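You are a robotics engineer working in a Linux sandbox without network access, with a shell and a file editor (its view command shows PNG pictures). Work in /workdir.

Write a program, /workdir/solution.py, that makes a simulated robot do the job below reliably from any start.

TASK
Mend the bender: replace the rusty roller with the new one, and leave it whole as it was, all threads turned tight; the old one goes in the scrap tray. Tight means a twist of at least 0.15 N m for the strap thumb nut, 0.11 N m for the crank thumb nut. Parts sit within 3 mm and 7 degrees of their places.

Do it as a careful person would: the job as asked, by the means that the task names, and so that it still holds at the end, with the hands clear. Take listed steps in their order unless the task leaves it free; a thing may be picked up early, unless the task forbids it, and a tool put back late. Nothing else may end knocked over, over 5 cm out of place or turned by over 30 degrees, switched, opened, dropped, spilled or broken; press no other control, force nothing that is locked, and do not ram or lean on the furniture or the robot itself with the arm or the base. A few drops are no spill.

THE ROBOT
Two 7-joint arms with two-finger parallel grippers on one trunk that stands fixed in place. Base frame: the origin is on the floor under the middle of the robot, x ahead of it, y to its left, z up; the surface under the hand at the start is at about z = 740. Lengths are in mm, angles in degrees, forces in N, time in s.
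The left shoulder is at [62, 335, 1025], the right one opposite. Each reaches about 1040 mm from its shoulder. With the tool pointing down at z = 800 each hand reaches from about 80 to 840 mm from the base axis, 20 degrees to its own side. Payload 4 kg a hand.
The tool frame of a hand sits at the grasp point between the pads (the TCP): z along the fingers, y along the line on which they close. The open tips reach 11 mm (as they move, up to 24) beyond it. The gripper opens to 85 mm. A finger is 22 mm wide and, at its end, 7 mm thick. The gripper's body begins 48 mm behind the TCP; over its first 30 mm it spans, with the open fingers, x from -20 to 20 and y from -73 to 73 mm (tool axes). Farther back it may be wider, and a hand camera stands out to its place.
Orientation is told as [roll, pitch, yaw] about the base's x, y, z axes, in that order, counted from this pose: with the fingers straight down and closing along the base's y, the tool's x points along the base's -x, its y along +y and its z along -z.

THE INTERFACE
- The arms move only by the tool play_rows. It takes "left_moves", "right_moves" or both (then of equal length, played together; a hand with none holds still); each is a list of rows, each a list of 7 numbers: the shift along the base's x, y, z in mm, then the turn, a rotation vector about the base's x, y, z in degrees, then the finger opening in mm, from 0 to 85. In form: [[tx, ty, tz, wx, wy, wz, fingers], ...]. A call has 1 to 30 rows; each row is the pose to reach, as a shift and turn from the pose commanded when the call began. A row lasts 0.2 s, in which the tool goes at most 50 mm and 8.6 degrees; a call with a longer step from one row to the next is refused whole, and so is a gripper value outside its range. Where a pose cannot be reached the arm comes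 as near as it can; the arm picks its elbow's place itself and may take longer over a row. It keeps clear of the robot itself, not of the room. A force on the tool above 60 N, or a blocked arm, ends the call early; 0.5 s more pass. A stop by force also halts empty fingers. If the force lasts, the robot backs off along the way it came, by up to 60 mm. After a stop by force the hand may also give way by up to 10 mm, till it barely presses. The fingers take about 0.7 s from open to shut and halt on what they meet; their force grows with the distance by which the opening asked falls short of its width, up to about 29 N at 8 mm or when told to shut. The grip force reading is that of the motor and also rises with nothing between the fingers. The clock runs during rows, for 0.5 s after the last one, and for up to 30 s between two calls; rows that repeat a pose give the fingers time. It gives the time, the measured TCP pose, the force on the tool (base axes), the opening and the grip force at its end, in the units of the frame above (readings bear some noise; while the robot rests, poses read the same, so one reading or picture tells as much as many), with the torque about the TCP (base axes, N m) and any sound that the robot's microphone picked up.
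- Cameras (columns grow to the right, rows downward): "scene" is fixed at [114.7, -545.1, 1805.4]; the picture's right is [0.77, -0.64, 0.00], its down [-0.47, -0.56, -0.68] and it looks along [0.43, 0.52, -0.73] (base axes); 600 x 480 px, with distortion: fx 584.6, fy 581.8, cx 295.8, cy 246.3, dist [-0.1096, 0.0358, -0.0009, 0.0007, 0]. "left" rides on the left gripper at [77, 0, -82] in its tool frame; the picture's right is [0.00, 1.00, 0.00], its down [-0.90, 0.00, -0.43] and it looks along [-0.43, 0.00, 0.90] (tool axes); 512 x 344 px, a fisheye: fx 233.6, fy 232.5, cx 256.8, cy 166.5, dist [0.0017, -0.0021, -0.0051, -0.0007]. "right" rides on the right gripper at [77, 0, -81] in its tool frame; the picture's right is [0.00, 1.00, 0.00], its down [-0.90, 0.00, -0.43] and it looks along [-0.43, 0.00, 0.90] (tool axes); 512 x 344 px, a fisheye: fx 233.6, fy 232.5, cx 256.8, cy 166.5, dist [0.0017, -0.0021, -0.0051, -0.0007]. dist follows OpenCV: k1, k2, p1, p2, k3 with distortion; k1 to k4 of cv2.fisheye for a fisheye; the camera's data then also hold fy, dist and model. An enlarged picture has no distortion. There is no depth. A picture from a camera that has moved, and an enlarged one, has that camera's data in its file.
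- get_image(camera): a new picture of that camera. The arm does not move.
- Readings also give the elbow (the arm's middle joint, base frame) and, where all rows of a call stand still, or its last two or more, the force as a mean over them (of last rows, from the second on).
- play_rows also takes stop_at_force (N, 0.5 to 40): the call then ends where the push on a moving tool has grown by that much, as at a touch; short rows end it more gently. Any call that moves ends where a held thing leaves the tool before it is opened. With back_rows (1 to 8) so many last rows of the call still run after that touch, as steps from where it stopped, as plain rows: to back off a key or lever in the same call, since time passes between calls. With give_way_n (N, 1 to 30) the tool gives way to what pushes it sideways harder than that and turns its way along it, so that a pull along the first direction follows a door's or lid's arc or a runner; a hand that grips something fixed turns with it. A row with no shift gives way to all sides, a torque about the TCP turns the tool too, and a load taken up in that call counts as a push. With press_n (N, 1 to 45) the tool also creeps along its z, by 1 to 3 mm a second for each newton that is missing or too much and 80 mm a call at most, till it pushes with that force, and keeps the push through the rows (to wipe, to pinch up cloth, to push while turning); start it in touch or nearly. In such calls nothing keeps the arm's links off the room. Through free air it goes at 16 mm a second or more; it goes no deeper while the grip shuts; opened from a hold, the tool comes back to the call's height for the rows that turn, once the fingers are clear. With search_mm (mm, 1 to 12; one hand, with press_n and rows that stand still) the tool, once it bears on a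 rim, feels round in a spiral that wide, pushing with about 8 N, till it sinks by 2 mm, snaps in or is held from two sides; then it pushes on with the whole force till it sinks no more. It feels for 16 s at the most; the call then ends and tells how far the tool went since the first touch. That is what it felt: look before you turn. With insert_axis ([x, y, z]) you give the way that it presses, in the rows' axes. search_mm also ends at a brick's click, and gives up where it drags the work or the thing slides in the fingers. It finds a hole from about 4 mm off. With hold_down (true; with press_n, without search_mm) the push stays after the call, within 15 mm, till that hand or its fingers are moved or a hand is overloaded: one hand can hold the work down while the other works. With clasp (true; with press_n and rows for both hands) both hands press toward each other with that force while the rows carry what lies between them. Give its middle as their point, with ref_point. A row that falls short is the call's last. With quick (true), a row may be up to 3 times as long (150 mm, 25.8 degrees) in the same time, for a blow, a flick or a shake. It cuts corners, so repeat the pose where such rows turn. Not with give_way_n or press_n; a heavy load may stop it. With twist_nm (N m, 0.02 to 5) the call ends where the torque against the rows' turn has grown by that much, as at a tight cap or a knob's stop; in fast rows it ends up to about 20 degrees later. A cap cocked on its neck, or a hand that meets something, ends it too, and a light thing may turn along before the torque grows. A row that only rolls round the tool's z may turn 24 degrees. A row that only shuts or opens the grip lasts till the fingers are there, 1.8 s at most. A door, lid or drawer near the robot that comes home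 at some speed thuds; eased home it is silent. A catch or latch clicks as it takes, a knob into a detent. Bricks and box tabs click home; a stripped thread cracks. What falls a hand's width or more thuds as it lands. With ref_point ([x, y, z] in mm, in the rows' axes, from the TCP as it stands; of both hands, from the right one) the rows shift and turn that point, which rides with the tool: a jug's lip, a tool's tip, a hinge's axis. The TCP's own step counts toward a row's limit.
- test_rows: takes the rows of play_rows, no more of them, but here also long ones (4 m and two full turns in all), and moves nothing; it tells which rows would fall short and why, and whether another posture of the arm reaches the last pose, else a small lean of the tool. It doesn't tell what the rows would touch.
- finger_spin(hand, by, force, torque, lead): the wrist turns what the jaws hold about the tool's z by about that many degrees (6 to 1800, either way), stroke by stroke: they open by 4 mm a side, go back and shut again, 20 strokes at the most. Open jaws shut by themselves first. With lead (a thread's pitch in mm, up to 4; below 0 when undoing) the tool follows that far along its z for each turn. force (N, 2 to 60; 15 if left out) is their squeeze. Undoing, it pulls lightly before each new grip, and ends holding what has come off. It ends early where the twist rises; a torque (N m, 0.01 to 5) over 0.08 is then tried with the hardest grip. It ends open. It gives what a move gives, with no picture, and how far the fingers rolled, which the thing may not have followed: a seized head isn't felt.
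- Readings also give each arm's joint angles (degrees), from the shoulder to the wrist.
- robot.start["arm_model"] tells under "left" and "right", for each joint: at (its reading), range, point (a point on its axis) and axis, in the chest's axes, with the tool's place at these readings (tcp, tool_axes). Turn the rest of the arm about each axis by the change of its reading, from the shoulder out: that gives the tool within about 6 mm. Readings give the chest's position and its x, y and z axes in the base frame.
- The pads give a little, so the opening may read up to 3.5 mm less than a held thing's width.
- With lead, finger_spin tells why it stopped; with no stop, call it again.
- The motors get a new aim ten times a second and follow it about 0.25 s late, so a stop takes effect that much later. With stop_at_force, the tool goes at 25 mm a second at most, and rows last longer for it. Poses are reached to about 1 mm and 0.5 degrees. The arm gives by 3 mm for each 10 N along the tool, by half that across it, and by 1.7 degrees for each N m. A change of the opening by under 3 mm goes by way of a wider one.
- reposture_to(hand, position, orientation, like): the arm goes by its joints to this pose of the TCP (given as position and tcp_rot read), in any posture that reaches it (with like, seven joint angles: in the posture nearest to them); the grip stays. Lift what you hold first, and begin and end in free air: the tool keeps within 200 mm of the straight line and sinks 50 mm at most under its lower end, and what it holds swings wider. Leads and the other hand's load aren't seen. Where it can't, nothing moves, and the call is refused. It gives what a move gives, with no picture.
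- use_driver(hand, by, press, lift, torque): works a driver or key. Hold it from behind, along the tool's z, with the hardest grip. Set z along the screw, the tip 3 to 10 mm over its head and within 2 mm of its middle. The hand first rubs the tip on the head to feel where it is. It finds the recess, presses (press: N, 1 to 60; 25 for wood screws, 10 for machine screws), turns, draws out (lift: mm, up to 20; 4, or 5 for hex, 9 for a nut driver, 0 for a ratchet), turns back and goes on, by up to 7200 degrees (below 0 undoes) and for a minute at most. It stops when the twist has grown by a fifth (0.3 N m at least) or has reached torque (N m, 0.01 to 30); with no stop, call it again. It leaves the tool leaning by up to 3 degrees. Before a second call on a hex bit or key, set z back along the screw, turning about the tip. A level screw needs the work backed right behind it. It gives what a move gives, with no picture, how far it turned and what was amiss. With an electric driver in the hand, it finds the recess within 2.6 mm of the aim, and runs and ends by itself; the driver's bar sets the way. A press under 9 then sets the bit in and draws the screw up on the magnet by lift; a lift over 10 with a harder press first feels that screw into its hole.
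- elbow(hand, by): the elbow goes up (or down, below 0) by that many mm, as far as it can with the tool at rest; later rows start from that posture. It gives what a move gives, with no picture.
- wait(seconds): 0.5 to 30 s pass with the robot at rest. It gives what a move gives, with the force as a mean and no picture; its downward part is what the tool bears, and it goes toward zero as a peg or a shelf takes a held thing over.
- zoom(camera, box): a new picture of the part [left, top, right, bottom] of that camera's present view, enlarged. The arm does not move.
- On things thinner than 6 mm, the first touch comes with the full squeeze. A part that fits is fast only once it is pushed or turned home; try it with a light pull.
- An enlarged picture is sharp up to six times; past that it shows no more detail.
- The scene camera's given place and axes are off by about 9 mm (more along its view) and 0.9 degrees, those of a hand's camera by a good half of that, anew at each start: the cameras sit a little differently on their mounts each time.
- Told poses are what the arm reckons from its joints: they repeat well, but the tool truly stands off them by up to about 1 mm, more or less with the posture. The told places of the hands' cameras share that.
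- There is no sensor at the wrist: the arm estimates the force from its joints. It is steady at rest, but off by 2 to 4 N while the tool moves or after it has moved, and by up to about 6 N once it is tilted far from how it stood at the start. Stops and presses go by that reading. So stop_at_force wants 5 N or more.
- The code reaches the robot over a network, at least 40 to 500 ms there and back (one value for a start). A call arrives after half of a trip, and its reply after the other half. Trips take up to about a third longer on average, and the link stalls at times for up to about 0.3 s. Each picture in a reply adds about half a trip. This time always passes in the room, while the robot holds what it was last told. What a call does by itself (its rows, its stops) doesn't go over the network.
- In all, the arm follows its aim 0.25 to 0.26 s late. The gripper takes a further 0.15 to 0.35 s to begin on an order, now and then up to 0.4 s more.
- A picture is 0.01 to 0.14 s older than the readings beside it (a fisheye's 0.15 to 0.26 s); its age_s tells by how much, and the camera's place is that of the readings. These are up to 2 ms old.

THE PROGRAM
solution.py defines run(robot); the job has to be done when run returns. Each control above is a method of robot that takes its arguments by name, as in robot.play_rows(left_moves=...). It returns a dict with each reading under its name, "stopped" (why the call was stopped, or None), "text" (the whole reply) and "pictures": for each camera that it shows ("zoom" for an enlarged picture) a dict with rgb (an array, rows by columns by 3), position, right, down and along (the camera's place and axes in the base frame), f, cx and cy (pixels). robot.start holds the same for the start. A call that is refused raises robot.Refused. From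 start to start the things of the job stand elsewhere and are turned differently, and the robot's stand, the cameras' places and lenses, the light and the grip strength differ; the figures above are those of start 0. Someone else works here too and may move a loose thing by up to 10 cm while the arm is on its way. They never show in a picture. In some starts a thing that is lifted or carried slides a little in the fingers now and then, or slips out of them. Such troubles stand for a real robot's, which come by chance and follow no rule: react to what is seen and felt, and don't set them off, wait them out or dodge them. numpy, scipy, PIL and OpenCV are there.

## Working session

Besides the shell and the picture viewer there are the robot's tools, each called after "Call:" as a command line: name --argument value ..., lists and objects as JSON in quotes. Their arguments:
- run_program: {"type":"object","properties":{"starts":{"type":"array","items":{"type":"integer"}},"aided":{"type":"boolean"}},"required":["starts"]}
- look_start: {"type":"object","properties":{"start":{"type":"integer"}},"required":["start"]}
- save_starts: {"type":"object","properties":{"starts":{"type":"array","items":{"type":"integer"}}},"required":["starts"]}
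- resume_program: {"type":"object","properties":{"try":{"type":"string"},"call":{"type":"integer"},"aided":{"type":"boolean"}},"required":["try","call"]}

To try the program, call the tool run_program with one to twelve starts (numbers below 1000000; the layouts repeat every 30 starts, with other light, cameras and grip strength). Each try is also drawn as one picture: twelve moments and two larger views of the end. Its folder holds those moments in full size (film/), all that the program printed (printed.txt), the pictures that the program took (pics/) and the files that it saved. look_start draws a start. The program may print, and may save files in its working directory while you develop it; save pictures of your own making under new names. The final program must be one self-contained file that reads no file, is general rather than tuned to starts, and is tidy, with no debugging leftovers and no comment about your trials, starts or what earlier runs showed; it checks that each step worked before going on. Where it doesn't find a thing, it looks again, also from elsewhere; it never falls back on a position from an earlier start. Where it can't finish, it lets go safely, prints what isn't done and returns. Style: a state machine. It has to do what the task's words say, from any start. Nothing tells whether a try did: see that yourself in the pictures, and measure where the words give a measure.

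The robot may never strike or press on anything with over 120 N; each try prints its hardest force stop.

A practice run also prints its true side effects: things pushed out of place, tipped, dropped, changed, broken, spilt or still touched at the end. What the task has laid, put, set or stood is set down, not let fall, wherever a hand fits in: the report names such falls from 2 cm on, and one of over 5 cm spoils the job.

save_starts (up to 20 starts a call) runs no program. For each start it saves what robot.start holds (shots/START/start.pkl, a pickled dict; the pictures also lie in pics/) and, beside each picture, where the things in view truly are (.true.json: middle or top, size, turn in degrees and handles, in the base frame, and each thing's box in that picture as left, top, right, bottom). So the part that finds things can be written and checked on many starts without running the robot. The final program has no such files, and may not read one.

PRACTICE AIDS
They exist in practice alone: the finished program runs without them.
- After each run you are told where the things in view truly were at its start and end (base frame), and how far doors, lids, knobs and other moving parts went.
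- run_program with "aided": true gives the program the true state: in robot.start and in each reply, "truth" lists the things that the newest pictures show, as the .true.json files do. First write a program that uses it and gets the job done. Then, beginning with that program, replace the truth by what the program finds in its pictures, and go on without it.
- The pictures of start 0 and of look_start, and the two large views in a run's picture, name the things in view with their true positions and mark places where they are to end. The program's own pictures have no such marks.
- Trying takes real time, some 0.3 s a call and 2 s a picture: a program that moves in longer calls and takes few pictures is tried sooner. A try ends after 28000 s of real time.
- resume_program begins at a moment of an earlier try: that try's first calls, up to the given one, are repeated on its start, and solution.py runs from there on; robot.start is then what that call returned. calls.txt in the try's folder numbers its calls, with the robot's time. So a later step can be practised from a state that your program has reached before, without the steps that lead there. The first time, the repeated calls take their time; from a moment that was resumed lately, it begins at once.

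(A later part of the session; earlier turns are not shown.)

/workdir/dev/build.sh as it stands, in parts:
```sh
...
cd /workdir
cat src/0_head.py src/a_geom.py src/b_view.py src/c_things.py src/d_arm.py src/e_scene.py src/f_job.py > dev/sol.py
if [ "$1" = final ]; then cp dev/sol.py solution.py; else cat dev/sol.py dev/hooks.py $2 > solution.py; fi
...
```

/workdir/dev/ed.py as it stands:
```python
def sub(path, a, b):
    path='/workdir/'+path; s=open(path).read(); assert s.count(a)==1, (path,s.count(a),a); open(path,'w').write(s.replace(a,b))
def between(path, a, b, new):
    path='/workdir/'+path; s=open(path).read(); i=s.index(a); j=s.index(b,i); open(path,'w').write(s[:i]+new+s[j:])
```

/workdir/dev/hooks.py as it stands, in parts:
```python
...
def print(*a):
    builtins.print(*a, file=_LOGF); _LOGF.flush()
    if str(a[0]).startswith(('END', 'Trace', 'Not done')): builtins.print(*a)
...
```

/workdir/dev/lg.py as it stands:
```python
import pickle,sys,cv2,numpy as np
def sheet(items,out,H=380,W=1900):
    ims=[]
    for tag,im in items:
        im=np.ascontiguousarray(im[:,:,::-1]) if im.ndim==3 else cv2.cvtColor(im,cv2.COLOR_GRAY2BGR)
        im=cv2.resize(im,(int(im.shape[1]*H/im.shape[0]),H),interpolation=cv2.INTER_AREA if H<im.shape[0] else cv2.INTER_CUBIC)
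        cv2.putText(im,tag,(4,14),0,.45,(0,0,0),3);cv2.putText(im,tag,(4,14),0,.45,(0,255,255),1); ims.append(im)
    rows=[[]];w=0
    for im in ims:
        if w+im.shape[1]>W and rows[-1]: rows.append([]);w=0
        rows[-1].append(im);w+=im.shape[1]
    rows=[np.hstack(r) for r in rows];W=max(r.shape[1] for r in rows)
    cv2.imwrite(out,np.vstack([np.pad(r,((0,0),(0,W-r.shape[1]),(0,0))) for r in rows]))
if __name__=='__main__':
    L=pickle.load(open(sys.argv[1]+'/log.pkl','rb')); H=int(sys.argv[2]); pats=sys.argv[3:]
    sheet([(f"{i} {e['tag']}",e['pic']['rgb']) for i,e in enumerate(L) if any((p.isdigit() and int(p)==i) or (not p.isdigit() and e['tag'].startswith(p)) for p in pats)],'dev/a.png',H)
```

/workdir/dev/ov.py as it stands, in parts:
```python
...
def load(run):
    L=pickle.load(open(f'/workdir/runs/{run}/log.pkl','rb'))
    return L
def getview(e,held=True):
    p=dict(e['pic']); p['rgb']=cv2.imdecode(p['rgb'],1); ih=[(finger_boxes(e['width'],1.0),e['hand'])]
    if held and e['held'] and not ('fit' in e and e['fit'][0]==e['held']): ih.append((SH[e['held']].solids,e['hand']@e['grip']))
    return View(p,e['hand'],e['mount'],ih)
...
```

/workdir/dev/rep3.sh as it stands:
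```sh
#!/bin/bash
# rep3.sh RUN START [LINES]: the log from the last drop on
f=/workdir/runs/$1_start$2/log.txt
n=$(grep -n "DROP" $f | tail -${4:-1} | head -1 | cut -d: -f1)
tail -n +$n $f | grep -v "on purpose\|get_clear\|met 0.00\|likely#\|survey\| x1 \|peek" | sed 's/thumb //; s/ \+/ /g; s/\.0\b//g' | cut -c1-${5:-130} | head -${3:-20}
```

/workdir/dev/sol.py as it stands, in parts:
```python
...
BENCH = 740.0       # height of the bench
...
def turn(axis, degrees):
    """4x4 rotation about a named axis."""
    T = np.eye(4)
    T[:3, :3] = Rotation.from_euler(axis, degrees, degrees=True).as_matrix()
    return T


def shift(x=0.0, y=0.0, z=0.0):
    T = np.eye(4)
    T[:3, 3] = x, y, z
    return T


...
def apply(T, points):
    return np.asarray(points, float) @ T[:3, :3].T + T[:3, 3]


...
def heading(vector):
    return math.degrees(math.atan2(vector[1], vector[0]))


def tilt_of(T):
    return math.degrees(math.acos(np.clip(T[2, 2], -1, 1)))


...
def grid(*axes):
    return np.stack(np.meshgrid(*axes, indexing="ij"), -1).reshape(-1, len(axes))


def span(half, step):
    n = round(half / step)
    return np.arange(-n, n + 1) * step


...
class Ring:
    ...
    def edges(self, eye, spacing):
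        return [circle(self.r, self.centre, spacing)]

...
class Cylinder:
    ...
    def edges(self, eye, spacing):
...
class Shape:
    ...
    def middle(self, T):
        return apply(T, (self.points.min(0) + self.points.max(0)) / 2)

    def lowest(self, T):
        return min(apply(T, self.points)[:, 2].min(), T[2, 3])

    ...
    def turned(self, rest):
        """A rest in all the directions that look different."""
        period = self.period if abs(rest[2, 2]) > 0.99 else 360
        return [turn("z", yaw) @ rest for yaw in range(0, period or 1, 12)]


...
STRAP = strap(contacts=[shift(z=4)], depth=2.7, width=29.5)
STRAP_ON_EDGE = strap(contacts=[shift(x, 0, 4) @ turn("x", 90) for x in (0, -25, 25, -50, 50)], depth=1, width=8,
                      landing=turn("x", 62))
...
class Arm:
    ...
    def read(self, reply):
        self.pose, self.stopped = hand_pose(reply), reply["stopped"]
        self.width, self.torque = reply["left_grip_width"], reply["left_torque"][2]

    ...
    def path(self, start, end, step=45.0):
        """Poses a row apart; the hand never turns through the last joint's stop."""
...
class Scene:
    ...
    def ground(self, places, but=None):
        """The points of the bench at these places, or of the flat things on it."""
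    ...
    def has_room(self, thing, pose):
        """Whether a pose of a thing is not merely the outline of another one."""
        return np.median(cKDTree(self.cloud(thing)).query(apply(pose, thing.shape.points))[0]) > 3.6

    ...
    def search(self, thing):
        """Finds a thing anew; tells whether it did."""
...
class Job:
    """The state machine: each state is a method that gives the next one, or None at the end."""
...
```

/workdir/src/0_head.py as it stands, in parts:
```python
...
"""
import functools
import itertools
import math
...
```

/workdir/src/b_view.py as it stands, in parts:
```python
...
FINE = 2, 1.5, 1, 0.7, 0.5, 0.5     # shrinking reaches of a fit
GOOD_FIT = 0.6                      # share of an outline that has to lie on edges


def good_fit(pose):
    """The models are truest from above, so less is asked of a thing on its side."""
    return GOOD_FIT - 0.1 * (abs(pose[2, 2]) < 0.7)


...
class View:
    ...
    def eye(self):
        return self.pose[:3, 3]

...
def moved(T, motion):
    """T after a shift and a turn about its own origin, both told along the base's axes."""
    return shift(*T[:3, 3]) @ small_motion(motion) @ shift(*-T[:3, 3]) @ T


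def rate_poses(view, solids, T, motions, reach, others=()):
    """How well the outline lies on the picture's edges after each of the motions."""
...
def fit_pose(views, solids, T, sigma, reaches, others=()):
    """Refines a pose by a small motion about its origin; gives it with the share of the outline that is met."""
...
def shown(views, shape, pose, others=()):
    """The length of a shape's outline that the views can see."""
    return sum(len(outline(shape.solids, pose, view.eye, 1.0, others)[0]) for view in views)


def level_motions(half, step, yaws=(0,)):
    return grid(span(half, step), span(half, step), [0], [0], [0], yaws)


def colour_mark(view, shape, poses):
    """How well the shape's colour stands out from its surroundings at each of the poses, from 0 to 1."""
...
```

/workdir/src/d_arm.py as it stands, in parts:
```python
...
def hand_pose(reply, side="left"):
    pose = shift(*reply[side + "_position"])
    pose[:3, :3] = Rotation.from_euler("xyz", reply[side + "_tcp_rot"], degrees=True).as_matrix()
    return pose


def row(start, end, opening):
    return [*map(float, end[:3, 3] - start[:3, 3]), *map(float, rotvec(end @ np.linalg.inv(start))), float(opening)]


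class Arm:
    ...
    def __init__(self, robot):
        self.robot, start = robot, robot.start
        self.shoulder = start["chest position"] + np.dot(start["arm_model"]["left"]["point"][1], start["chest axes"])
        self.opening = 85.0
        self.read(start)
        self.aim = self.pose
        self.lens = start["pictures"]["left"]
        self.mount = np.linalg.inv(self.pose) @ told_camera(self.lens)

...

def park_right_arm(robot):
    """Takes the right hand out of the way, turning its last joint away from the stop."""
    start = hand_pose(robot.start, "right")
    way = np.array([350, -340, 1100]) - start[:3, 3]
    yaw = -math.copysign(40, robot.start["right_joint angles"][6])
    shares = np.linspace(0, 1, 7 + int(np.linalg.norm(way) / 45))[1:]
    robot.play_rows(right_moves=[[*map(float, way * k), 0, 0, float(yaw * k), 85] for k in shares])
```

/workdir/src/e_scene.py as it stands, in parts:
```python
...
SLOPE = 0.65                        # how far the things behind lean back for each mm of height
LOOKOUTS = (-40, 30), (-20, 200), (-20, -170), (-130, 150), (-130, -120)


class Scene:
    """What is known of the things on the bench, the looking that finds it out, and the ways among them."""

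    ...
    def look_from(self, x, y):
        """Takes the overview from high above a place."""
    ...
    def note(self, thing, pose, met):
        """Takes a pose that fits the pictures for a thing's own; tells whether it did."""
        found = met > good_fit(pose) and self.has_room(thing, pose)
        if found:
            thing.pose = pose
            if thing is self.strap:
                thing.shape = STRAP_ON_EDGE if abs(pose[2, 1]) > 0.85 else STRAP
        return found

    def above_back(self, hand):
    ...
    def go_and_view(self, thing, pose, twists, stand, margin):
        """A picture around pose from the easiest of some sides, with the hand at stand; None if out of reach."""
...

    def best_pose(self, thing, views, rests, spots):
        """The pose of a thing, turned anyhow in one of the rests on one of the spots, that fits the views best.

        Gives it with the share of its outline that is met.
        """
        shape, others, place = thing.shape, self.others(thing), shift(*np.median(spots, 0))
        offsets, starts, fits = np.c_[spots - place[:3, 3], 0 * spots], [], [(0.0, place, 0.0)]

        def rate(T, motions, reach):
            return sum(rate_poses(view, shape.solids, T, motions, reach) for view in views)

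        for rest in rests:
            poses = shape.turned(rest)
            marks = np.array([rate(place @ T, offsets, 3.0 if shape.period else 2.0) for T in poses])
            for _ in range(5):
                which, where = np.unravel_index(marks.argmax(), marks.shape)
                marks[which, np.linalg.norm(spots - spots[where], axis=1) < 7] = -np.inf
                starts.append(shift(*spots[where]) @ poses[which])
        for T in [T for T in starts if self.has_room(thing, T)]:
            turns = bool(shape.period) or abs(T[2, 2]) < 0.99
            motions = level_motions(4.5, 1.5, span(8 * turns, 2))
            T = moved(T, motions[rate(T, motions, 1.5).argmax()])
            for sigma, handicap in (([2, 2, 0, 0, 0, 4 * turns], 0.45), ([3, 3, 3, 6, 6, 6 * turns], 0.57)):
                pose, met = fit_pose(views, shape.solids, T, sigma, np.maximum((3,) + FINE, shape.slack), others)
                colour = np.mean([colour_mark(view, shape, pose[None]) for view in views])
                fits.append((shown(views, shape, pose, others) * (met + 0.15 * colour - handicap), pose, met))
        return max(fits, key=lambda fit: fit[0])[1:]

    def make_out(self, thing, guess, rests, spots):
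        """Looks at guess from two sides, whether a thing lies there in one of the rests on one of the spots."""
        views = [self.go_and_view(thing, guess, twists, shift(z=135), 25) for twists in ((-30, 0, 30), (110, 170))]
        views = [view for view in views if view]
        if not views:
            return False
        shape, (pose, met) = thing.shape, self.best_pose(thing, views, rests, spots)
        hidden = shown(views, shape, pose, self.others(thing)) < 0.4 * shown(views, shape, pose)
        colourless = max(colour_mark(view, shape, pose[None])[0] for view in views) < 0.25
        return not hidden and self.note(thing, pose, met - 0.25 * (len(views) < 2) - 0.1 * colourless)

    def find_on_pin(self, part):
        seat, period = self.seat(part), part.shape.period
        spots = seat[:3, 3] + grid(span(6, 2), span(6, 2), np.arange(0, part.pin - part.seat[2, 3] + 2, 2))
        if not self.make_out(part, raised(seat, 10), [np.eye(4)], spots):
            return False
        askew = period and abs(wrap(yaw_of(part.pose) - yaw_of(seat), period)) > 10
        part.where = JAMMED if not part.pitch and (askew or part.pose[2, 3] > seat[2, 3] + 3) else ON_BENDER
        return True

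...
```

```bash
cd /workdir; grep -c DROP runs/033_start*/log.txt | cut -d: -f2 | paste -sd+ | python3 -c "print(eval(input()))"; for s in 12 20; do echo "=== $s"; dev/rep3.sh 033 $s 34; done
```

```text
42
=== 12
DROP top strap 0
 search top strap
 make#78 x2 top strap met 0.60 at [566.5,165.8,790.5] tilt 100 err [26.5,2.8,-36.2] dyaw -8.5 tilt 20
1104s c413 take top strap
 see#79 top strap met 0.47 at [575.4,160.2,790.5] yaw 80.1 tilt 100 err [35.4,-2.9,-36.2] dyaw -8.9 tilt 20
Mishap: the top strap is not where it was.
 search top strap
 make#89 x2 top strap met 0.49 at [789.8,269.1,754.6] tilt 90 err [249.9,105.6,-71.4] dyaw -5.6 tilt 20
 make#92 x2 top strap met 0.53 at [570.1,121.5,784.1] tilt 95 err [22,-41.5,-42.2] dyaw 1.9 tilt 20
1248s c456 take top strap
 see#93 top strap met 0.54 at [584.9,135.9,784.1] yaw -89 tilt 95 err [36.8,-27.1,-42.2] dyaw 2 tilt 20
 see#94 top strap met 0.58 at [584.2,141.9,784.1] yaw -89.4 tilt 95 err [35.1,-21.1,-42.2] dyaw 0.6 tilt 17
Mishap: the top strap is not where it was.
 search top strap
 make#99 x2 top strap met 0.42 at [582.4,147.6,754.6] tilt 90 err [35.3,-15.5,-71.4] dyaw 4.2 tilt 26
 make#112 x2 top strap met 0.63 at [332,460.9,751.3] tilt 100 err [-206.9,297.9,-75.4] dyaw 1.7 tilt 26
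1477s c514 take top strap
 see#113 top strap met 0.45 at [338.5,457.7,751.3] yaw 89.7 tilt 100 err [-200.4,294.7,-75.4] dyaw 1.7 tilt 26
Mishap: the top strap is not where it was.
 search top strap
 make#123 x2 top strap met 0.54 at [566.6,125.4,799.9] tilt 95 err [19.5,-37.6,-26.4] dyaw -8.7 tilt 26
1598s c547 take top strap
 see#124 top strap met 0.28 at [581.5,141,799.9] yaw -97.5 tilt 95 err [34.4,-22.2,-26.4] dyaw -5.5 tilt 26
Mishap: the top strap is not where it was.
1615s c551 give_up top strap
Not done: top strap, right strap nut, left strap thumb nut, crank, crank thumb nut.
END t 1619.4 calls 553 mishaps 8 elbow (449, 'c29') leant 0 cpu 392
=== 20
DROP new roller 0
 search new roller
 make#57 x2 new roller met 0.58 at [639.9,132.5,761.2] tilt 105 err [0.1,0.1,0.6] tilt 105
881s c328 take new roller
 see#58 new roller met 0.66 at [640.5,132,761.2] yaw -7.8 tilt 105 err [0.7,-0.3,0.6] tilt 105
 see#59 new roller met 0.72 at [639.5,132.1,761.2] yaw -7.7 tilt 105 err [-0.3,-0.2,0.6] tilt 105
 grip lean 10 width 14.3 off [0.1,-0.1,-0,-0.2,0.1,-0] wj [2,85,190,212] j [30,79,62,32,-60,96,-174] e 133.1
909s c339 lift new roller
912s c340 park new roller
Mishap: the arm fell short.
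928s c344 park new roller
 down lean -35 rest 60 off [-0.5,0.4,-0.2,0,-0.1,-0] wj [47,52,62,143] j [10,61,-46,80,6,44,-100] e 270.1
 search new roller
 make#62 x2 new roller met 0.71 at [446.1,-122.5,761.2] tilt 105 err [1.1,0.8,0.6] tilt 105
964s c359 take new roller
 see#63 new roller met 0.58 at [445.3,-122.9,761.2] yaw -122.3 tilt 105 err [0.3,0.4,0.6] tilt 105
Mishap: the arm fell short.
 search new roller
 make#66 x2 new roller met 0.76 at [446,-122.6,758.8] tilt 103 err [0.8,0.6,-1.1] tilt 105
1002s c372 take new roller
 see#67 new roller met 0.63 at [445.8,-122,758.8] yaw -121.8 tilt 103 err [0.6,1.2,-1.1] tilt 105
Mishap: the arm fell short.
 search new roller
 make#70 x2 new roller met 0.65 at [446.1,-122.6,761.2] tilt 105 err [1,0.8,0.6] tilt 105
1041s c385 take new roller
 see#71 new roller met 0.58 at [445.6,-123.5,761.2] yaw -122.5 tilt 105 err [0.5,-0.1,0.6] tilt 105
Mishap: the arm fell short.
 search new roller
 make#74 x2 new roller met 0.67 at [446,-122.8,761.2] tilt 105 err [1,0.5,0.6] tilt 105
1086s c399 take new roller
 see#75 new roller met 0.57 at [445.6,-122.3,761.2] yaw -121.8 tilt 105 err [0.8,1,0.6] tilt 105
Mishap: the arm fell short.
 search new roller
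 make#78 x2 new roller met 0.67 at [446,-122.6,761.2] tilt 105 err [0.9,0.7,0.6] tilt 105
```

```bash
cd /workdir && for s in 18 16; do echo "=== $s"; dev/rep3.sh 033 $s 16; done; echo; grep -n 'DROP' runs/033_start13/log.txt; cat > dev/t24.py <<'EOF'
import glob,re,numpy as np,collections
D=collections.defaultdict(list)
for f in glob.glob('/workdir/runs/0[23][0-9]_start*/log.txt'):
    for l in open(f):
        m=re.search(r'make#\d+ x2 (.*) met ([\d.]+) at .* tilt (\d+) err \[([^\]]*)\].* tilt (\d+)',l)
        if m and float(m.group(2))>0.45:
            e=np.linalg.norm(list(map(float,m.group(4).split(',')))); n=m.group(1).replace('left ','').replace('right ','')
            side=45<float(m.group(3))<135
            D[n,side,e<8].append(float(m.group(2)))
for k in sorted(D): v=np.sort(D[k]); print(k,len(v), v[:7] if k[2] else v[-7:])
EOF
python3 dev/t24.py; python3 - <<'EOF'
import pickle,glob,numpy as np
A=np.array([[*s['right_position'],*s['right_tcp_rot'],s['right_joint angles'][6]] for s in (pickle.load(open(f,'rb')) for f in glob.glob('/workdir/shots/*/start.pkl'))])
print(len(A),A.min(0),A.max(0),np.sort(A[:,6]).round())
EOF
```

```text
=== 18
DROP crank 31
 search crank
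 make#76 x2 crank met 0.43 at [585.5,121.8,771.9] tilt 88 err [15.5,18.4,5.6] dyaw 2.8 tilt 93
 make#95 x2 crank met 0.45 at [587.1,120.2,751.9] tilt 88 err [-5.1,-6.8,-14.4] dyaw -11.4 tilt 93
Mishap: the crank is not to be seen.
 search crank
 make#110 x2 crank met 0.49 at [645.4,167.7,802.5] tilt 3 err [96.5,1.5,54] dyaw 146.3 tilt 93
 make#119 x2 crank met 0.49 at [598.3,132.5,751.9] tilt 88 err [4.7,-3.8,-14.4] dyaw 3.7 tilt 93
 make#128 x2 crank met 0.45 at [587.7,119.8,751.9] tilt 88 err [-4.5,-7.3,-14.4] dyaw -11.3 tilt 93
Mishap: the crank is not to be seen.
1811s c690 give_up crank
Not done: crank, crank nut.
END t 1813.2 calls 692 mishaps 5 elbow (350, 'c569') leant 0 cpu 284
=== 16
DROP new roller 125
 search new roller
 make#180 x2 new roller met 0.81 at [582,254.7,740] tilt 0 err [0.1,-1.3,-0.7] tilt 0
1884s c647 take new roller
 see#181 new roller met 0.89 at [582,254.9,740] yaw 0 tilt 0 err [0.1,-1.1,-0.7] tilt 0
 see#182 new roller met 0.94 at [582.4,254.8,740] yaw 0 tilt 0 err [0.5,-1.2,-0.7] tilt 0
1903s c656 lift new roller
1904s c657 put_on new roller
 hand#183 new roller ok True slid [0.2,0.2,0,0,0,0] yaw 155 err [-0.5,0.1,-1] tilt 0
 push True off [-0.1,-0.6,-0.2] F [0.4, 0.3, 1.7]
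1918s c665 check_seat new roller
 see#184 new roller met 0.93 at [546.1,108.6,773.9] yaw -0.1 tilt 0 err [0.2,-1.4,1.2] tilt 0
1925s c672 take top strap
 see#186 top strap met 0.99 at [488.2,-110.4,740] yaw 107.2 tilt 0 err [-0.8,-0.4,0.1] dyaw 0.2 tilt 0
 see#187 top strap met 0.92 at [488,-110,740] yaw 107 tilt 0 err [-1,-0,0.1] dyaw 0 tilt 0
1942s c682 lift top strap

18:DROP crank thumb nut 79
38:DROP crank 197
154:DROP right strap thumb nut 102
194:DROP top strap 103
209:DROP rusty roller 125
238:DROP new roller 29
('crank', False, np.False_) 5 [0.46 0.46 0.49 0.5  0.54]
('crank', False, np.True_) 21 [0.54 0.65 0.71 0.71 0.73 0.74 0.76]
('crank', True, np.False_) 5 [0.46 0.47 0.47 0.49 0.53]
('crank', True, np.True_) 53 [0.55 0.58 0.6  0.62 0.62 0.62 0.62]
('crank thumb nut', False, np.False_) 17 [0.51 0.51 0.52 0.53 0.53 0.55 0.56]
('crank thumb nut', False, np.True_) 40 [0.47 0.88 0.88 0.89 0.89 0.89 0.9 ]
('crank thumb nut', True, np.False_) 26 [0.56 0.58 0.59 0.6  0.61 0.63 0.95]
('crank thumb nut', True, np.True_) 6 [0.89 0.89 0.92 0.92 0.93 0.93]
('new roller', False, np.True_) 63 [0.62 0.71 0.72 0.73 0.74 0.75 0.75]
('new roller', True, np.True_) 13 [0.58 0.64 0.65 0.65 0.67 0.67 0.67]
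('rusty roller', False, np.True_) 8 [0.52 0.67 0.73 0.74 0.8  0.82 0.85]
('rusty roller', True, np.False_) 3 [0.63 0.64 0.66]
('rusty roller', True, np.True_) 25 [0.6  0.62 0.64 0.64 0.66 0.67 0.67]
('scrap tray', False, np.False_) 1 [0.67]
('scrap tray', False, np.True_) 51 [0.84 0.86 0.86 0.86 0.87 0.88 0.9 ]
('strap thumb nut', False, np.False_) 32 [0.86 0.86 0.86 0.88 0.91 0.91 0.94]
('strap thumb nut', False, np.True_) 57 [0.69 0.7  0.71 0.71 0.72 0.72 0.73]
('strap thumb nut', True, np.False_) 18 [0.53 0.54 0.55 0.56 0.65 0.78 0.99]
('strap thumb nut', True, np.True_) 23 [0.5  0.74 0.75 0.76 0.76 0.77 0.79]
('top strap', False, np.False_) 5 [0.48 0.49 0.5  0.51 1.  ]
('top strap', False, np.True_) 34 [0.72 0.93 0.94 0.95 0.96 0.96 0.97]
('top strap', True, np.False_) 6 [0.49 0.53 0.54 0.59 0.6  0.63]
('top strap', True, np.True_) 3 [0.58 0.6  0.64]
30 [ 3.6840e+02 -1.6700e+02  1.0267e+03 -1.0000e-01 -3.0000e-01 -1.0000e-01
  1.3360e+02] [4.5450e+02 6.8000e+00 1.1333e+03 1.0000e-01 1.0000e-01 2.0000e-01
 1.4710e+02] [134. 134. 135. 135. 136. 136. 137. 137. 138. 138. 139. 140. 140. 140.
 140. 141. 141. 141. 142. 142. 142. 142. 142. 142. 143. 143. 144. 144.
 145. 147.]
```

```bash
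cd /workdir && sed -n 1,22p dev/ov.py | cut -c1-220; cat > dev/t25.py <<'EOF'
exec(open("/workdir/dev/t12.py").read().split("\nif __name__")[0])
import glob,os,re,time
NAMES = {'crank': 'bender crank', 'left strap thumb nut': 'strap thumb nut', 'right strap thumb nut': 'strap thumb nut'}
def err(e,thing,pose):
    ts=[t for t in (e['truth'] or []) if t['name']==NAMES.get(thing.name,thing.name) and 'centre' in t]
    if not ts: return 999,-1
    c=apply(pose,(29.5,0,20)) if thing.name=='crank' else thing.shape.middle(pose)
    t=min(ts,key=lambda t:np.linalg.norm(c-t['centre'])); return np.linalg.norm(c-t['centre']),t['tilt']
def events():
    for d in sorted(glob.glob('/workdir/runs/02[568]_start*')+glob.glob('/workdir/runs/033_start*'))[int(sys.argv[1])::2]:
        txt=open(d+'/log.txt').read(); ev=re.findall(r'make#(\d+) x2 (.*) met ([\d.]+)',txt)
        ev=[(int(i),n,float(m)) for i,n,m in ev if float(m)<0.7 and n!='scrap tray']
        if not ev: continue
        L=load(os.path.basename(d))
        for i,n,m in ev:
            e=L[i]; j=Job(R); s=j.scene
            for t in s.things: t.pose=e['poses'][t.name]
            p=[t for t in s.things if t.name==n][0]
            yield os.path.basename(d),i,s,p,e,[getview(L[i-1]),getview(e)]
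if __name__=='__main__':
    import collections; C=collections.Counter()
    for d,i,s,p,e,views in events():
        pose,met=e['fit'][2:]; er,tl=err(e,p,pose)
        C[p.name[-9:],met>0.01,er<45]+=1
    print(C)
EOF
python3 dev/t25.py 0; python3 dev/t25.py 1
```

```text
import time,pickle,sys
exec(open('/workdir/dev/sol.py').read())
sys.path.insert(0,'/workdir/dev')
from lg import sheet
SH={'crank':CRANK,'top strap':STRAP,'scrap tray':TRAY,'new roller':BRASS_ROLLER,'rusty roller':RUSTY_ROLLER,'crank thumb nut':RED_NUT,'left strap thumb nut':BLACK_NUT,'right strap thumb nut':BLACK_NUT,'bender':FRAME}
def load(run):
    L=pickle.load(open(f'/workdir/runs/{run}/log.pkl','rb'))
    return L
def getview(e,held=True):
    p=dict(e['pic']); p['rgb']=cv2.imdecode(p['rgb'],1); ih=[(finger_boxes(e['width'],1.0),e['hand'])]
    if held and e['held'] and not ('fit' in e and e['fit'][0]==e['held']): ih.append((SH[e['held']].solids,e['hand']@e['grip']))
    return View(p,e['hand'],e['mount'],ih)
def others(e,name): return [(SH[n].solids,T) for n,T in e['poses'].items() if T is not None and n!=name and n!=e['held']]
def overlay(e,pose=None,name=None,k=3,crop=True,solids=None):
    v=getview(e); im=cv2.resize(v.rgb,None,fx=k,fy=k,interpolation=cv2.INTER_CUBIC)
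    if 'fit' not in e and pose is None: return v.rgb
    name=name or e['fit'][0]; T=e['fit'][2] if pose is None else pose
    p,t=outline(solids or SH[name].solids,T,v.eye,1.0,others(e,name)+list(v.in_hand)); u,n=v.normals(apply(T,p),t@T[:3,:3].T)
    sc=v.scale(T[:3,3]); off,w=v.nearest_edges(u,n,0.5*sc); ok=(np.abs(off)<max(.45*sc,1))*w
    for a,o in zip(u,ok): cv2.circle(im,tuple(int(round(x)) for x in np.clip((a+.5)*k-.5,-9,9999)),2,(0,255,0) if o>.5 else (255,0,255),-1)
    if crop:
        a=np.maximum(u.min(0)*k-30,0).astype(int); b=(u.max(0)*k+30).astype(int); im=im[a[1]:b[1],a[0]:b[0]]
Counter({('crank', False, np.False_): 89, ('thumb nut', True, np.False_): 71, ('top strap', False, np.False_): 42, ('crank', True, np.True_): 34, ('thumb nut', False, np.False_): 32, ('crank', True, np.False_): 20, ('top strap', True, np.False_): 9, ('top strap', True, np.True_): 8, ('thumb nut', True, np.True_): 8, ('ew roller', True, np.True_): 7, ('top strap', False, np.True_): 4, ('crank', False, np.True_): 4, ('ty roller', False, np.False_): 3, ('ty roller', True, np.True_): 3, ('ty roller', True, np.False_): 1, ('ty roller', False, np.True_): 1, ('thumb nut', False, np.True_): 1})
Counter({('crank', False, np.False_): 76, ('thumb nut', True, np.False_): 41, ('top strap', False, np.False_): 32, ('thumb nut', False, np.False_): 32, ('thumb nut', True, np.True_): 20, ('crank', True, np.False_): 19, ('crank', True, np.True_): 18, ('ty roller', False, np.False_): 18, ('ty roller', True, np.True_): 13, ('ew roller', True, np.True_): 6, ('ty roller', True, np.False_): 4, ('top strap', True, np.False_): 3, ('top strap', True, np.True_): 2, ('ty roller', False, np.True_): 1})
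```

```bash
cd /workdir && cat > dev/t26.py <<'EOF'
exec(open("/workdir/dev/t25.py").read().split("\nif __name__=='__main__':\n    import coll")[0])
SCATTER=np.random.default_rng(0).normal(size=(8000,6))*(7,7,9,12,12,8)
def best2(self, thing, views, rests, spots):
    shape, others, place = thing.shape, self.others(thing), shift(*np.median(spots, 0))
    offsets, starts, fits = np.c_[spots - place[:3, 3], 0 * spots], [], []
    def rate(T, motions, reach):
        return sum(rate_poses(view, shape.solids, T, motions, reach) for view in views)
    def fit(T, sigma, handicap):
        pose, met = fit_pose(views, shape.solids, T, sigma, np.maximum((3,) + FINE, shape.slack), others)
        colour = np.mean([colour_mark(view, shape, pose[None]) for view in views])
        fits.append((shown(views, shape, pose, others) * (met + 0.15 * colour - handicap), pose, met, met+0.15*colour))
    for rest in rests:
        poses = shape.turned(rest)
        marks = np.array([rate(place @ T, offsets, 3.0 if shape.period else 2.0) for T in poses])
        for _ in range(5):
            which, where = np.unravel_index(marks.argmax(), marks.shape)
            marks[which, np.linalg.norm(spots - spots[where], axis=1) < 7] = -np.inf
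            starts.append(shift(*spots[where]) @ poses[which])
    for T in [T for T in starts if self.has_room(thing, T)]:
        turns = bool(shape.period) or abs(T[2, 2]) < 0.99
        motions = level_motions(4.5, 1.5, span(8 * turns, 2))
        T = moved(T, motions[rate(T, motions, 1.5).argmax()])
        fit(T,[2, 2, 0, 0, 0, 4 * turns], 0.45); fit(T,[3, 3, 3, 6, 6, 6 * turns], 0.57)
    first=max(fits+[(0,place,0,0)],key=lambda f:f[0]); n=len(fits); t0=time.time()
    for _,T,_,_ in sorted(fits[1::2],key=lambda f:-f[3])[:5]:
        for spread,reach in ((1,4.0),(0.5,2.5),(0.25,1.5)):
            T=moved(T,spread*SCATTER[rate(T,spread*SCATTER,reach).argmax()])
        if self.has_room(thing,T) and shape.lowest(T)>BENCH-4: fit(T,[3,3,3,6,6,6],0.57)
    second=max(fits[n:]+[(-999,place,0,0)],key=lambda f:f[0])
    return first,second,time.time()-t0
rng=np.random.default_rng(1)
for d,i,s,p,e,views in events():
    mid=apply(e['hand'],(0,0,-135)); er0,tl=err(e,p,shift(*mid)@shift(*-p.shape.middle(np.eye(4))))
    near=er0<50
    if not near and rng.random()>0.12: continue
    if near and err(e,p,e['fit'][2])[0]<4 and e['fit'][3]>good_fit(e['fit'][2]) and rng.random()>0.25: continue
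    seat=s.seat(p)
    if np.linalg.norm(mid[:2]-p.shape.middle(seat)[:2])<1.5:
        rests=[np.eye(4)]; spots=seat[:3, 3] + grid(span(6, 2), span(6, 2), np.arange(0, p.pin - p.seat[2, 3] + 2, 2)); k='pin'
    else: rests=p.shape.rests; spots=s.ground(mid[:2]+grid(span(24,2),span(24,2)),p); k='near'
    a,b,dt=best2(s,p,views,rests,spots)
    f=lambda x:f'{x[0]:5.0f} met {x[2]:.2f} col {(x[3]-x[2])/.15:.1f} err {err(e,p,x[1])[0]:3.0f} tilt {tilt_of(x[1]):3.0f}'
    print('N' if near else 'F',d[1:3]+'/'+d[9:],i,p.name[-9:],k,f'true {tl:3} |',f(a),'|',f(b),f'{dt:.0f}s',flush=True)
EOF
(timeout 560 python3 dev/t26.py 0 > /tmp/a0 2>&1 & timeout 560 python3 dev/t26.py 1 > /tmp/a1 2>&1; wait); wc -l /tmp/a0 /tmp/a1; cat /tmp/a0 /tmp/a1 | grep -v '^F' | cut -c1-140 | head -70
```

```text
  34 /tmp/a0
  36 /tmp/a1
  70 total
N 26/12 52 top strap near true 114 |   270 met 0.96 col 0.0 err   8 tilt 101 |   275 met 0.96 col 0.1 err   8 tilt  79 7s
N 26/12 62 top strap near true  90 |   296 met 0.92 col 0.2 err   1 tilt  90 |   298 met 0.94 col 0.0 err   9 tilt  75 7s
N 26/12 66 top strap near true  90 |   281 met 0.80 col 0.0 err   1 tilt  90 |   150 met 0.76 col 0.3 err   4 tilt  96 6s
N 26/15 22 crank near true  88 |   246 met 0.65 col 0.9 err   2 tilt  88 |   210 met 0.72 col 0.8 err   1 tilt  89 7s
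N 26/15 37 crank near true  88 |   251 met 0.65 col 0.9 err   2 tilt  88 |   183 met 0.68 col 0.9 err   1 tilt  88 8s
N 26/18 13 thumb nut near true  37 |   201 met 0.96 col 1.0 err   2 tilt  39 |   201 met 0.96 col 1.0 err   2 tilt  38 4s
N 26/18 15 thumb nut near true  37 |   196 met 0.94 col 1.0 err   2 tilt  39 |   196 met 0.94 col 1.0 err   2 tilt  38 4s
N 26/18 17 thumb nut near true  37 |    16 met 0.52 col 0.0 err  29 tilt 180 |    39 met 0.65 col 0.0 err   5 tilt 143 4s
N 26/18 38 thumb nut near true  37 |   175 met 0.96 col 0.5 err   2 tilt  39 |   176 met 0.97 col 0.5 err   2 tilt  38 4s
N 26/22 37 ty roller near true   0 |   150 met 0.49 col 0.9 err   5 tilt   0 |   283 met 0.83 col 0.4 err   2 tilt   0 9s
N 26/22 101 crank near true  88 |   149 met 0.59 col 0.5 err   3 tilt  88 |    95 met 0.58 col 0.8 err   2 tilt  88 8s
N 26/22 136 crank near true  88 |     0 met 0.00 col 0.0 err  55 tilt   0 |   168 met 0.70 col 0.7 err   2 tilt  88 7s
N 26/22 138 crank near true  88 |   266 met 0.68 col 0.9 err   2 tilt  88 |   209 met 0.72 col 0.9 err   2 tilt  88 8s
N 26/22 163 crank near true  88 |   219 met 0.62 col 0.8 err   2 tilt  88 |   210 met 0.73 col 0.8 err   2 tilt  88 7s
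N 26/24 14 thumb nut near true 129 |   217 met 0.87 col 1.0 err   1 tilt 130 |   213 met 0.87 col 1.0 err   1 tilt 129 5s
N 26/24 16 thumb nut near true 129 |   208 met 0.88 col 1.0 err   1 tilt 129 |   211 met 0.89 col 1.0 err   1 tilt 128 5s
N 26/24 26 thumb nut near true 129 |   177 met 0.81 col 1.0 err   1 tilt 129 |   192 met 0.86 col 0.9 err   1 tilt 128 5s
N 28/2 22 thumb nut near true   0 |     0 met 0.00 col 0.0 err  41 tilt   0 |   -44 met 0.39 col 0.0 err  64 tilt  36 4s
N 28/2 75 top strap near true  90 |   177 met 0.79 col 0.0 err  11 tilt  86 |   167 met 0.78 col 0.5 err   4 tilt 105 7s
N 28/2 87 top strap near true  90 |   169 met 0.78 col 0.5 err   4 tilt 106 |   172 met 0.79 col 0.5 err   4 tilt 106 6s
N 28/2 110 top strap near true  90 |   307 met 0.89 col 0.0 err   1 tilt  90 |   169 met 0.80 col 0.4 err   3 tilt 103 7s
N 28/2 112 top strap near true  90 |   204 met 0.73 col 0.4 err  13 tilt  90 |   257 met 0.95 col 0.3 err   4 tilt  95 7s
N 26/19 79 thumb nut near true 180 |   165 met 0.70 col 0.9 err   1 tilt 180 |   114 met 0.79 col 0.9 err   4 tilt   5 4s
N 26/21 101 crank pin true   1 |    90 met 0.54 col 0.8 err   2 tilt   0 |    81 met 0.66 col 0.7 err   2 tilt   2 8s
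N 26/23 22 crank near true  88 |   245 met 0.65 col 0.8 err   2 tilt  88 |   218 met 0.73 col 0.9 err   1 tilt  88 7s
N 26/23 37 crank near true  88 |   209 met 0.68 col 0.3 err   2 tilt  88 |   148 met 0.74 col 0.1 err   1 tilt  88 8s
N 26/25 86 ty roller near true   0 |   433 met 0.87 col 0.5 err   2 tilt   0 |   320 met 0.86 col 0.5 err   2 tilt   0 9s
N 26/25 88 ty roller near true   0 |     0 met 0.00 col 0.0 err  42 tilt   0 |  -234 met 0.30 col 0.1 err  38 tilt  20 10s
N 28/3 78 crank near true  88 |   231 met 0.80 col 0.5 err   0 tilt  88 |   230 met 0.75 col 0.8 err   1 tilt  88 8s
N 28/5 34 ty roller near true  90 |   169 met 0.63 col 0.0 err  36 tilt  90 |   106 met 0.68 col 0.0 err  36 tilt  90 10s
N 28/5 59 ty roller near true  90 |   144 met 0.59 col 0.0 err   1 tilt  90 |    69 met 0.64 col 0.0 err   1 tilt  88 10s
N 28/5 71 ty roller near true  90 |   186 met 0.64 col 0.0 err  36 tilt  90 |    90 met 0.66 col 0.0 err  36 tilt  90 11s
N 28/5 83 ty roller near true  90 |   187 met 0.65 col 0.0 err  36 tilt  90 |    91 met 0.67 col 0.0 err  36 tilt  90 10s
N 28/5 85 ty roller near true  90 |   228 met 0.68 col 0.0 err   1 tilt  90 |   139 met 0.71 col 0.0 err   0 tilt  91 10s
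N 28/7 45 top strap near true  90 |   274 met 0.93 col 0.5 err   2 tilt  91 |   275 met 0.93 col 0.5 err   2 tilt  91 7s
N 33/13 16 thumb nut near true   0 |    35 met 0.38 col 1.0 err   7 tilt 135 |   206 met 0.98 col 1.0 err   0 tilt   2 5s
N 33/13 34 crank near true  88 |   251 met 0.67 col 0.8 err   2 tilt  88 |   203 met 0.73 col 0.8 err   1 tilt  88 7s
N 33/13 37 thumb nut near true   0 |    43 met 0.44 col 1.0 err  14 tilt  50 |   197 met 0.96 col 1.0 err   1 tilt   2 5s
N 33/13 43 thumb nut near true   0 |    47 met 0.43 col 0.8 err   8 tilt 135 |   205 met 0.98 col 1.0 err   0 tilt   2 5s
N 33/13 68 crank near true  88 |   284 met 0.70 col 0.9 err   2 tilt  88 |   244 met 0.76 col 0.9 err   1 tilt  88 8s
N 33/13 70 thumb nut near true   0 |    58 met 0.44 col 0.9 err   9 tilt 135 |   204 met 0.98 col 1.0 err   0 tilt   3 4s
```

```bash
cd /workdir && cat /tmp/a0 /tmp/a1 | grep '^F' | awk '{print $4,$5,$(NF-8),$(NF-6)}' | sort | uniq -c | sort -k4 | tail -14 | tr '\n' ';'; sed -i "s#glob.glob('/workdir/runs/02\[568\]_start\*')+glob.glob('/workdir/runs/033_start\*'))\[int(sys.argv\[1\])::2\]#glob.glob('/workdir/runs/033_start'+sys.argv[1]))#" dev/t25.py; sed -i 's/rng.random()>0.12/rng.random()>0.25/' dev/t26.py; (timeout 560 python3 dev/t26.py '1[245]' > /tmp/a0 2>&1 & timeout 560 python3 dev/t26.py '1[678]' > /tmp/a1 2>&1; wait); echo; cat /tmp/a0 /tmp/a1 | cut -c1-140 | grep '^N'; cat /tmp/a0 /tmp/a1 | grep '^F' | awk '{print $4,$5,$(NF-7),$(NF-5)}' | sort -k3 | tail -14 | tr '\n' ';'
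```

```text
      1 ty roller met col;      5 top strap met col;      7 thumb nut met col;     16 crank near met col;
N 33/12 50 ty roller near true  90 |   308 met 0.67 col 0.6 err   1 tilt  90 |   196 met 0.68 col 0.6 err   1 tilt  91 10s
N 33/12 76 top strap pin true  20 |     0 met 0.00 col 0.0 err   3 tilt   0 |   441 met 0.98 col 0.7 err   1 tilt  20 9s
N 33/12 78 top strap near true  20 |    20 met 0.60 col 0.0 err  45 tilt 100 |    18 met 0.60 col 0.0 err  63 tilt  91 8s
N 33/12 82 top strap near true  20 |     0 met 0.00 col 0.0 err  68 tilt   0 |   -22 met 0.47 col 0.4 err  45 tilt  18 7s
N 33/12 97 top strap near true  26 |     0 met 0.00 col 0.0 err  53 tilt   0 |   -41 met 0.47 col 0.4 err  45 tilt   9 9s
N 33/15 35 ty roller near true 105 |   251 met 0.67 col 0.3 err   1 tilt 105 |   139 met 0.65 col 0.4 err   1 tilt 103 10s
N 33/16 32 thumb nut near true   0 |     0 met 0.00 col 0.0 err  50 tilt   0 |  -999 met 0.00 col 0.0 err  50 tilt   0 5s
N 33/16 56 thumb nut near true   0 |     0 met 0.00 col 0.0 err  39 tilt   0 |   -78 met 0.36 col 0.0 err  25 tilt  98 5s
N 33/18 47 thumb nut pin true 180 |     0 met 0.00 col 0.0 err  40 tilt   0 |  -999 met 0.00 col 0.0 err  40 tilt   0 3s
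N 33/18 76 crank near true  93 |     0 met 0.00 col 0.0 err  43 tilt   0 |    58 met 0.64 col 0.2 err  25 tilt  86 7s
N 33/18 95 crank near true  93 |     9 met 0.44 col 0.2 err  17 tilt  88 |   -16 met 0.49 col 0.3 err  16 tilt  90 8s
N 33/18 119 crank near true  93 |    11 met 0.60 col 0.0 err  17 tilt  92 |   -69 met 0.40 col 0.3 err  38 tilt  11 8s
N 33/18 128 crank near true  93 |    10 met 0.44 col 0.2 err  17 tilt  88 |   140 met 0.79 col 0.1 err   1 tilt  93 7s
crank near 0.00 0.0;thumb nut 0.00 0.0;thumb nut 0.00 0.0;crank near 0.15 0.0;top strap 0.15 0.0;ew roller 0.32 0.0;crank near 0.38 0.0;crank near 0.40 0.0;thumb nut 0.44 0.4;thumb nut 0.44 0.5;thumb nut 0.53 0.1;thumb nut 0.54 0.0;thumb nut 0.57 0.0;thumb nut 0.67 0.3;
```

```bash
cd /workdir && python3 - <<'EOF'
exec(open('dev/ed.py').read())
between('src/e_scene.py','    def best_pose(self','    def find_on_pin(','''    def best_pose(self, thing, views, rests, spots):
        """The pose of a thing, turned anyhow in one of the rests on one of the spots, that fits the views best.

        Where none fits well, the thing may lie propped up, near one of them. Gives the pose with the share
        of its outline that is met.
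        """
        shape, others, place = thing.shape, self.others(thing), shift(*np.median(spots, 0))
        offsets, starts, fits = np.c_[spots - place[:3, 3], 0 * spots], [], []

        def rate(T, motions, reach):
            return sum(rate_poses(view, shape.solids, T, motions, reach) for view in views)

        def fit(T, sigma, handicap):
            pose, met = fit_pose(views, shape.solids, T, sigma, np.maximum((3,) + FINE, shape.slack), others)
            share = met + 0.15 * np.mean([colour_mark(view, shape, pose[None]) for view in views])
            return Fit(shown(views, shape, pose, others) * (share - handicap), share, pose, met)

        def best():
            return max([Fit(0.0, 0.0, place, 0.0), *fits], key=lambda fit: fit.merit)

        for rest in rests:
            poses = shape.turned(rest)
            marks = np.array([rate(place @ T, offsets, 3.0 if shape.period else 2.0) for T in poses])
            for _ in range(5):
                which, where = np.unravel_index(marks.argmax(), marks.shape)
                marks[which, np.linalg.norm(spots - spots[where], axis=1) < 7] = -np.inf
                starts.append(shift(*spots[where]) @ poses[which])
        for T in [T for T in starts if self.has_room(thing, T)]:
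            turns = bool(shape.period) or abs(T[2, 2]) < 0.99
            motions = level_motions(4.5, 1.5, span(8 * turns, 2))
            T = moved(T, motions[rate(T, motions, 1.5).argmax()])
            fits += [fit(T, [2, 2, 0, 0, 0, 4 * turns], 0.45), fit(T, [3, 3, 3, 6, 6, 6 * turns], 0.57)]
        if len(views) > 1 and best().met < SURE_FIT:
            for _, _, T, _ in sorted(fits[1::2], key=lambda fit: -fit.share)[:5]:
                for spread, reach in ((1, 4.0), (0.5, 2.5), (0.25, 1.5)):
                    T = moved(T, spread * TUMBLES[rate(T, spread * TUMBLES, reach).argmax()])
                propped = fit(T, [3, 3, 3, 6, 6, 6], 0.57)
                if propped.met > SURE_FIT and shape.lowest(propped.pose) > BENCH - 4:
                    fits.append(propped)
        return best().pose, best().met

    def make_out(self, thing, guess, rests, spots):
        """Looks at guess from two sides, whether a thing lies there in one of the rests on one of the spots.

        More is asked of a single view, of a fit without the thing's colour, and of the strap with its plain edges.
        """
        views = [self.go_and_view(thing, guess, twists, shift(z=135), 25) for twists in ((-30, 0, 30), (110, 170))]
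        views = [view for view in views if view]
        if not views:
            return False
        shape, (pose, met) = thing.shape, self.best_pose(thing, views, rests, spots)
        hidden = shown(views, shape, pose, self.others(thing)) < 0.4 * shown(views, shape, pose)
        colourless = max(colour_mark(view, shape, pose[None])[0] for view in views) < 0.25
        doubt = 0.25 * (len(views) < 2) + 0.1 * colourless + 0.1 * (thing is self.strap)
        return not hidden and self.note(thing, pose, met - doubt)

''')
sub('src/e_scene.py','''        if found:
            thing.pose = pose
            if thing is self.strap:
                thing.shape = STRAP_ON_EDGE if abs(pose[2, 1]) > 0.85 else STRAP
        return found
''','''        if found and thing is self.strap:
            if pose[:3, 0] @ thing.pose[:3, 0] < 0:     # its ends look alike
                pose = pose @ turn("z", 180)
            thing.shape = STRAP_ON_EDGE if abs(pose[2, 1]) > 0.85 else STRAP
        if found:
            thing.pose = pose
        return found
''')
sub('src/e_scene.py','''LOOKOUTS = (-40, 30), (-20, 200), (-20, -170), (-130, 150), (-130, -120)
''','''LOOKOUTS = (-40, 30), (-20, 200), (-20, -170), (-130, 150), (-130, -120)
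TUMBLES = np.random.default_rng(0).normal(size=(8000, 6)) * (7, 7, 9, 12, 12, 8)

Fit = collections.namedtuple("Fit", "merit share pose met")
''')
sub('src/0_head.py','import functools\n','import collections\nimport functools\n')
sub('src/b_view.py','''GOOD_FIT = 0.6                      # share of an outline that has to lie on edges
''','''GOOD_FIT = 0.6                      # share of an outline that has to lie on edges
SURE_FIT = 0.69                     # a share that clutter does not give by chance
''')
between('src/d_arm.py','def park_right_arm','    robot.play_rows(right_moves','''def park_right_arm(robot):
    """Swings the right hand out of the way, turning its last joint a little away from the stop."""
    start, end = hand_pose(robot.start, "right")[:3, 3], np.array([260, -600, 1100])
    way, axis = end - start, shoulder_of(robot, "right")
    yaw = heading(end - axis) - heading(start - axis) - math.copysign(20, robot.start["right_joint angles"][6])
    shares = np.linspace(0, 1, 29)[1:]
''')
sub('src/d_arm.py','''        self.shoulder = start["chest position"] + np.dot(start["arm_model"]["left"]["point"][1], start["chest axes"])
''','''        self.shoulder = shoulder_of(robot, "left")
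''')
sub('src/d_arm.py','''def row(start, end, opening):''','''def shoulder_of(robot, side):
    start = robot.start
    return start["chest position"] + np.dot(start["arm_model"][side]["point"][1], start["chest axes"])


def row(start, end, opening):''')
EOF
awk 'length>120' src/*.py; cat > dev/x8.py <<'EOF'
def make_job(robot):
    job = Job(robot)
    def test():
        pr = robot.r.play_rows
        class Spy:
            start = robot.start
            def play_rows(s, **k):
                o = pr(**k); builtins.print({a: b for a, b in o.items() if a in ('right_position', 'right_tcp_rot', 'right_joint angles', 'right_elbow', 'stopped')}, [l for l in o['text'].split('\n') if not l.startswith(('left', 'right', 'chest', 't:'))])
        park_right_arm(Spy())
        job.scene.look_from(500, 180); robot.get_image(camera='right'); robot.get_image(camera='scene')
    return job, test
EOF
dev/build.sh dev dev/x8.py
```

```text
1808 solution.py
```

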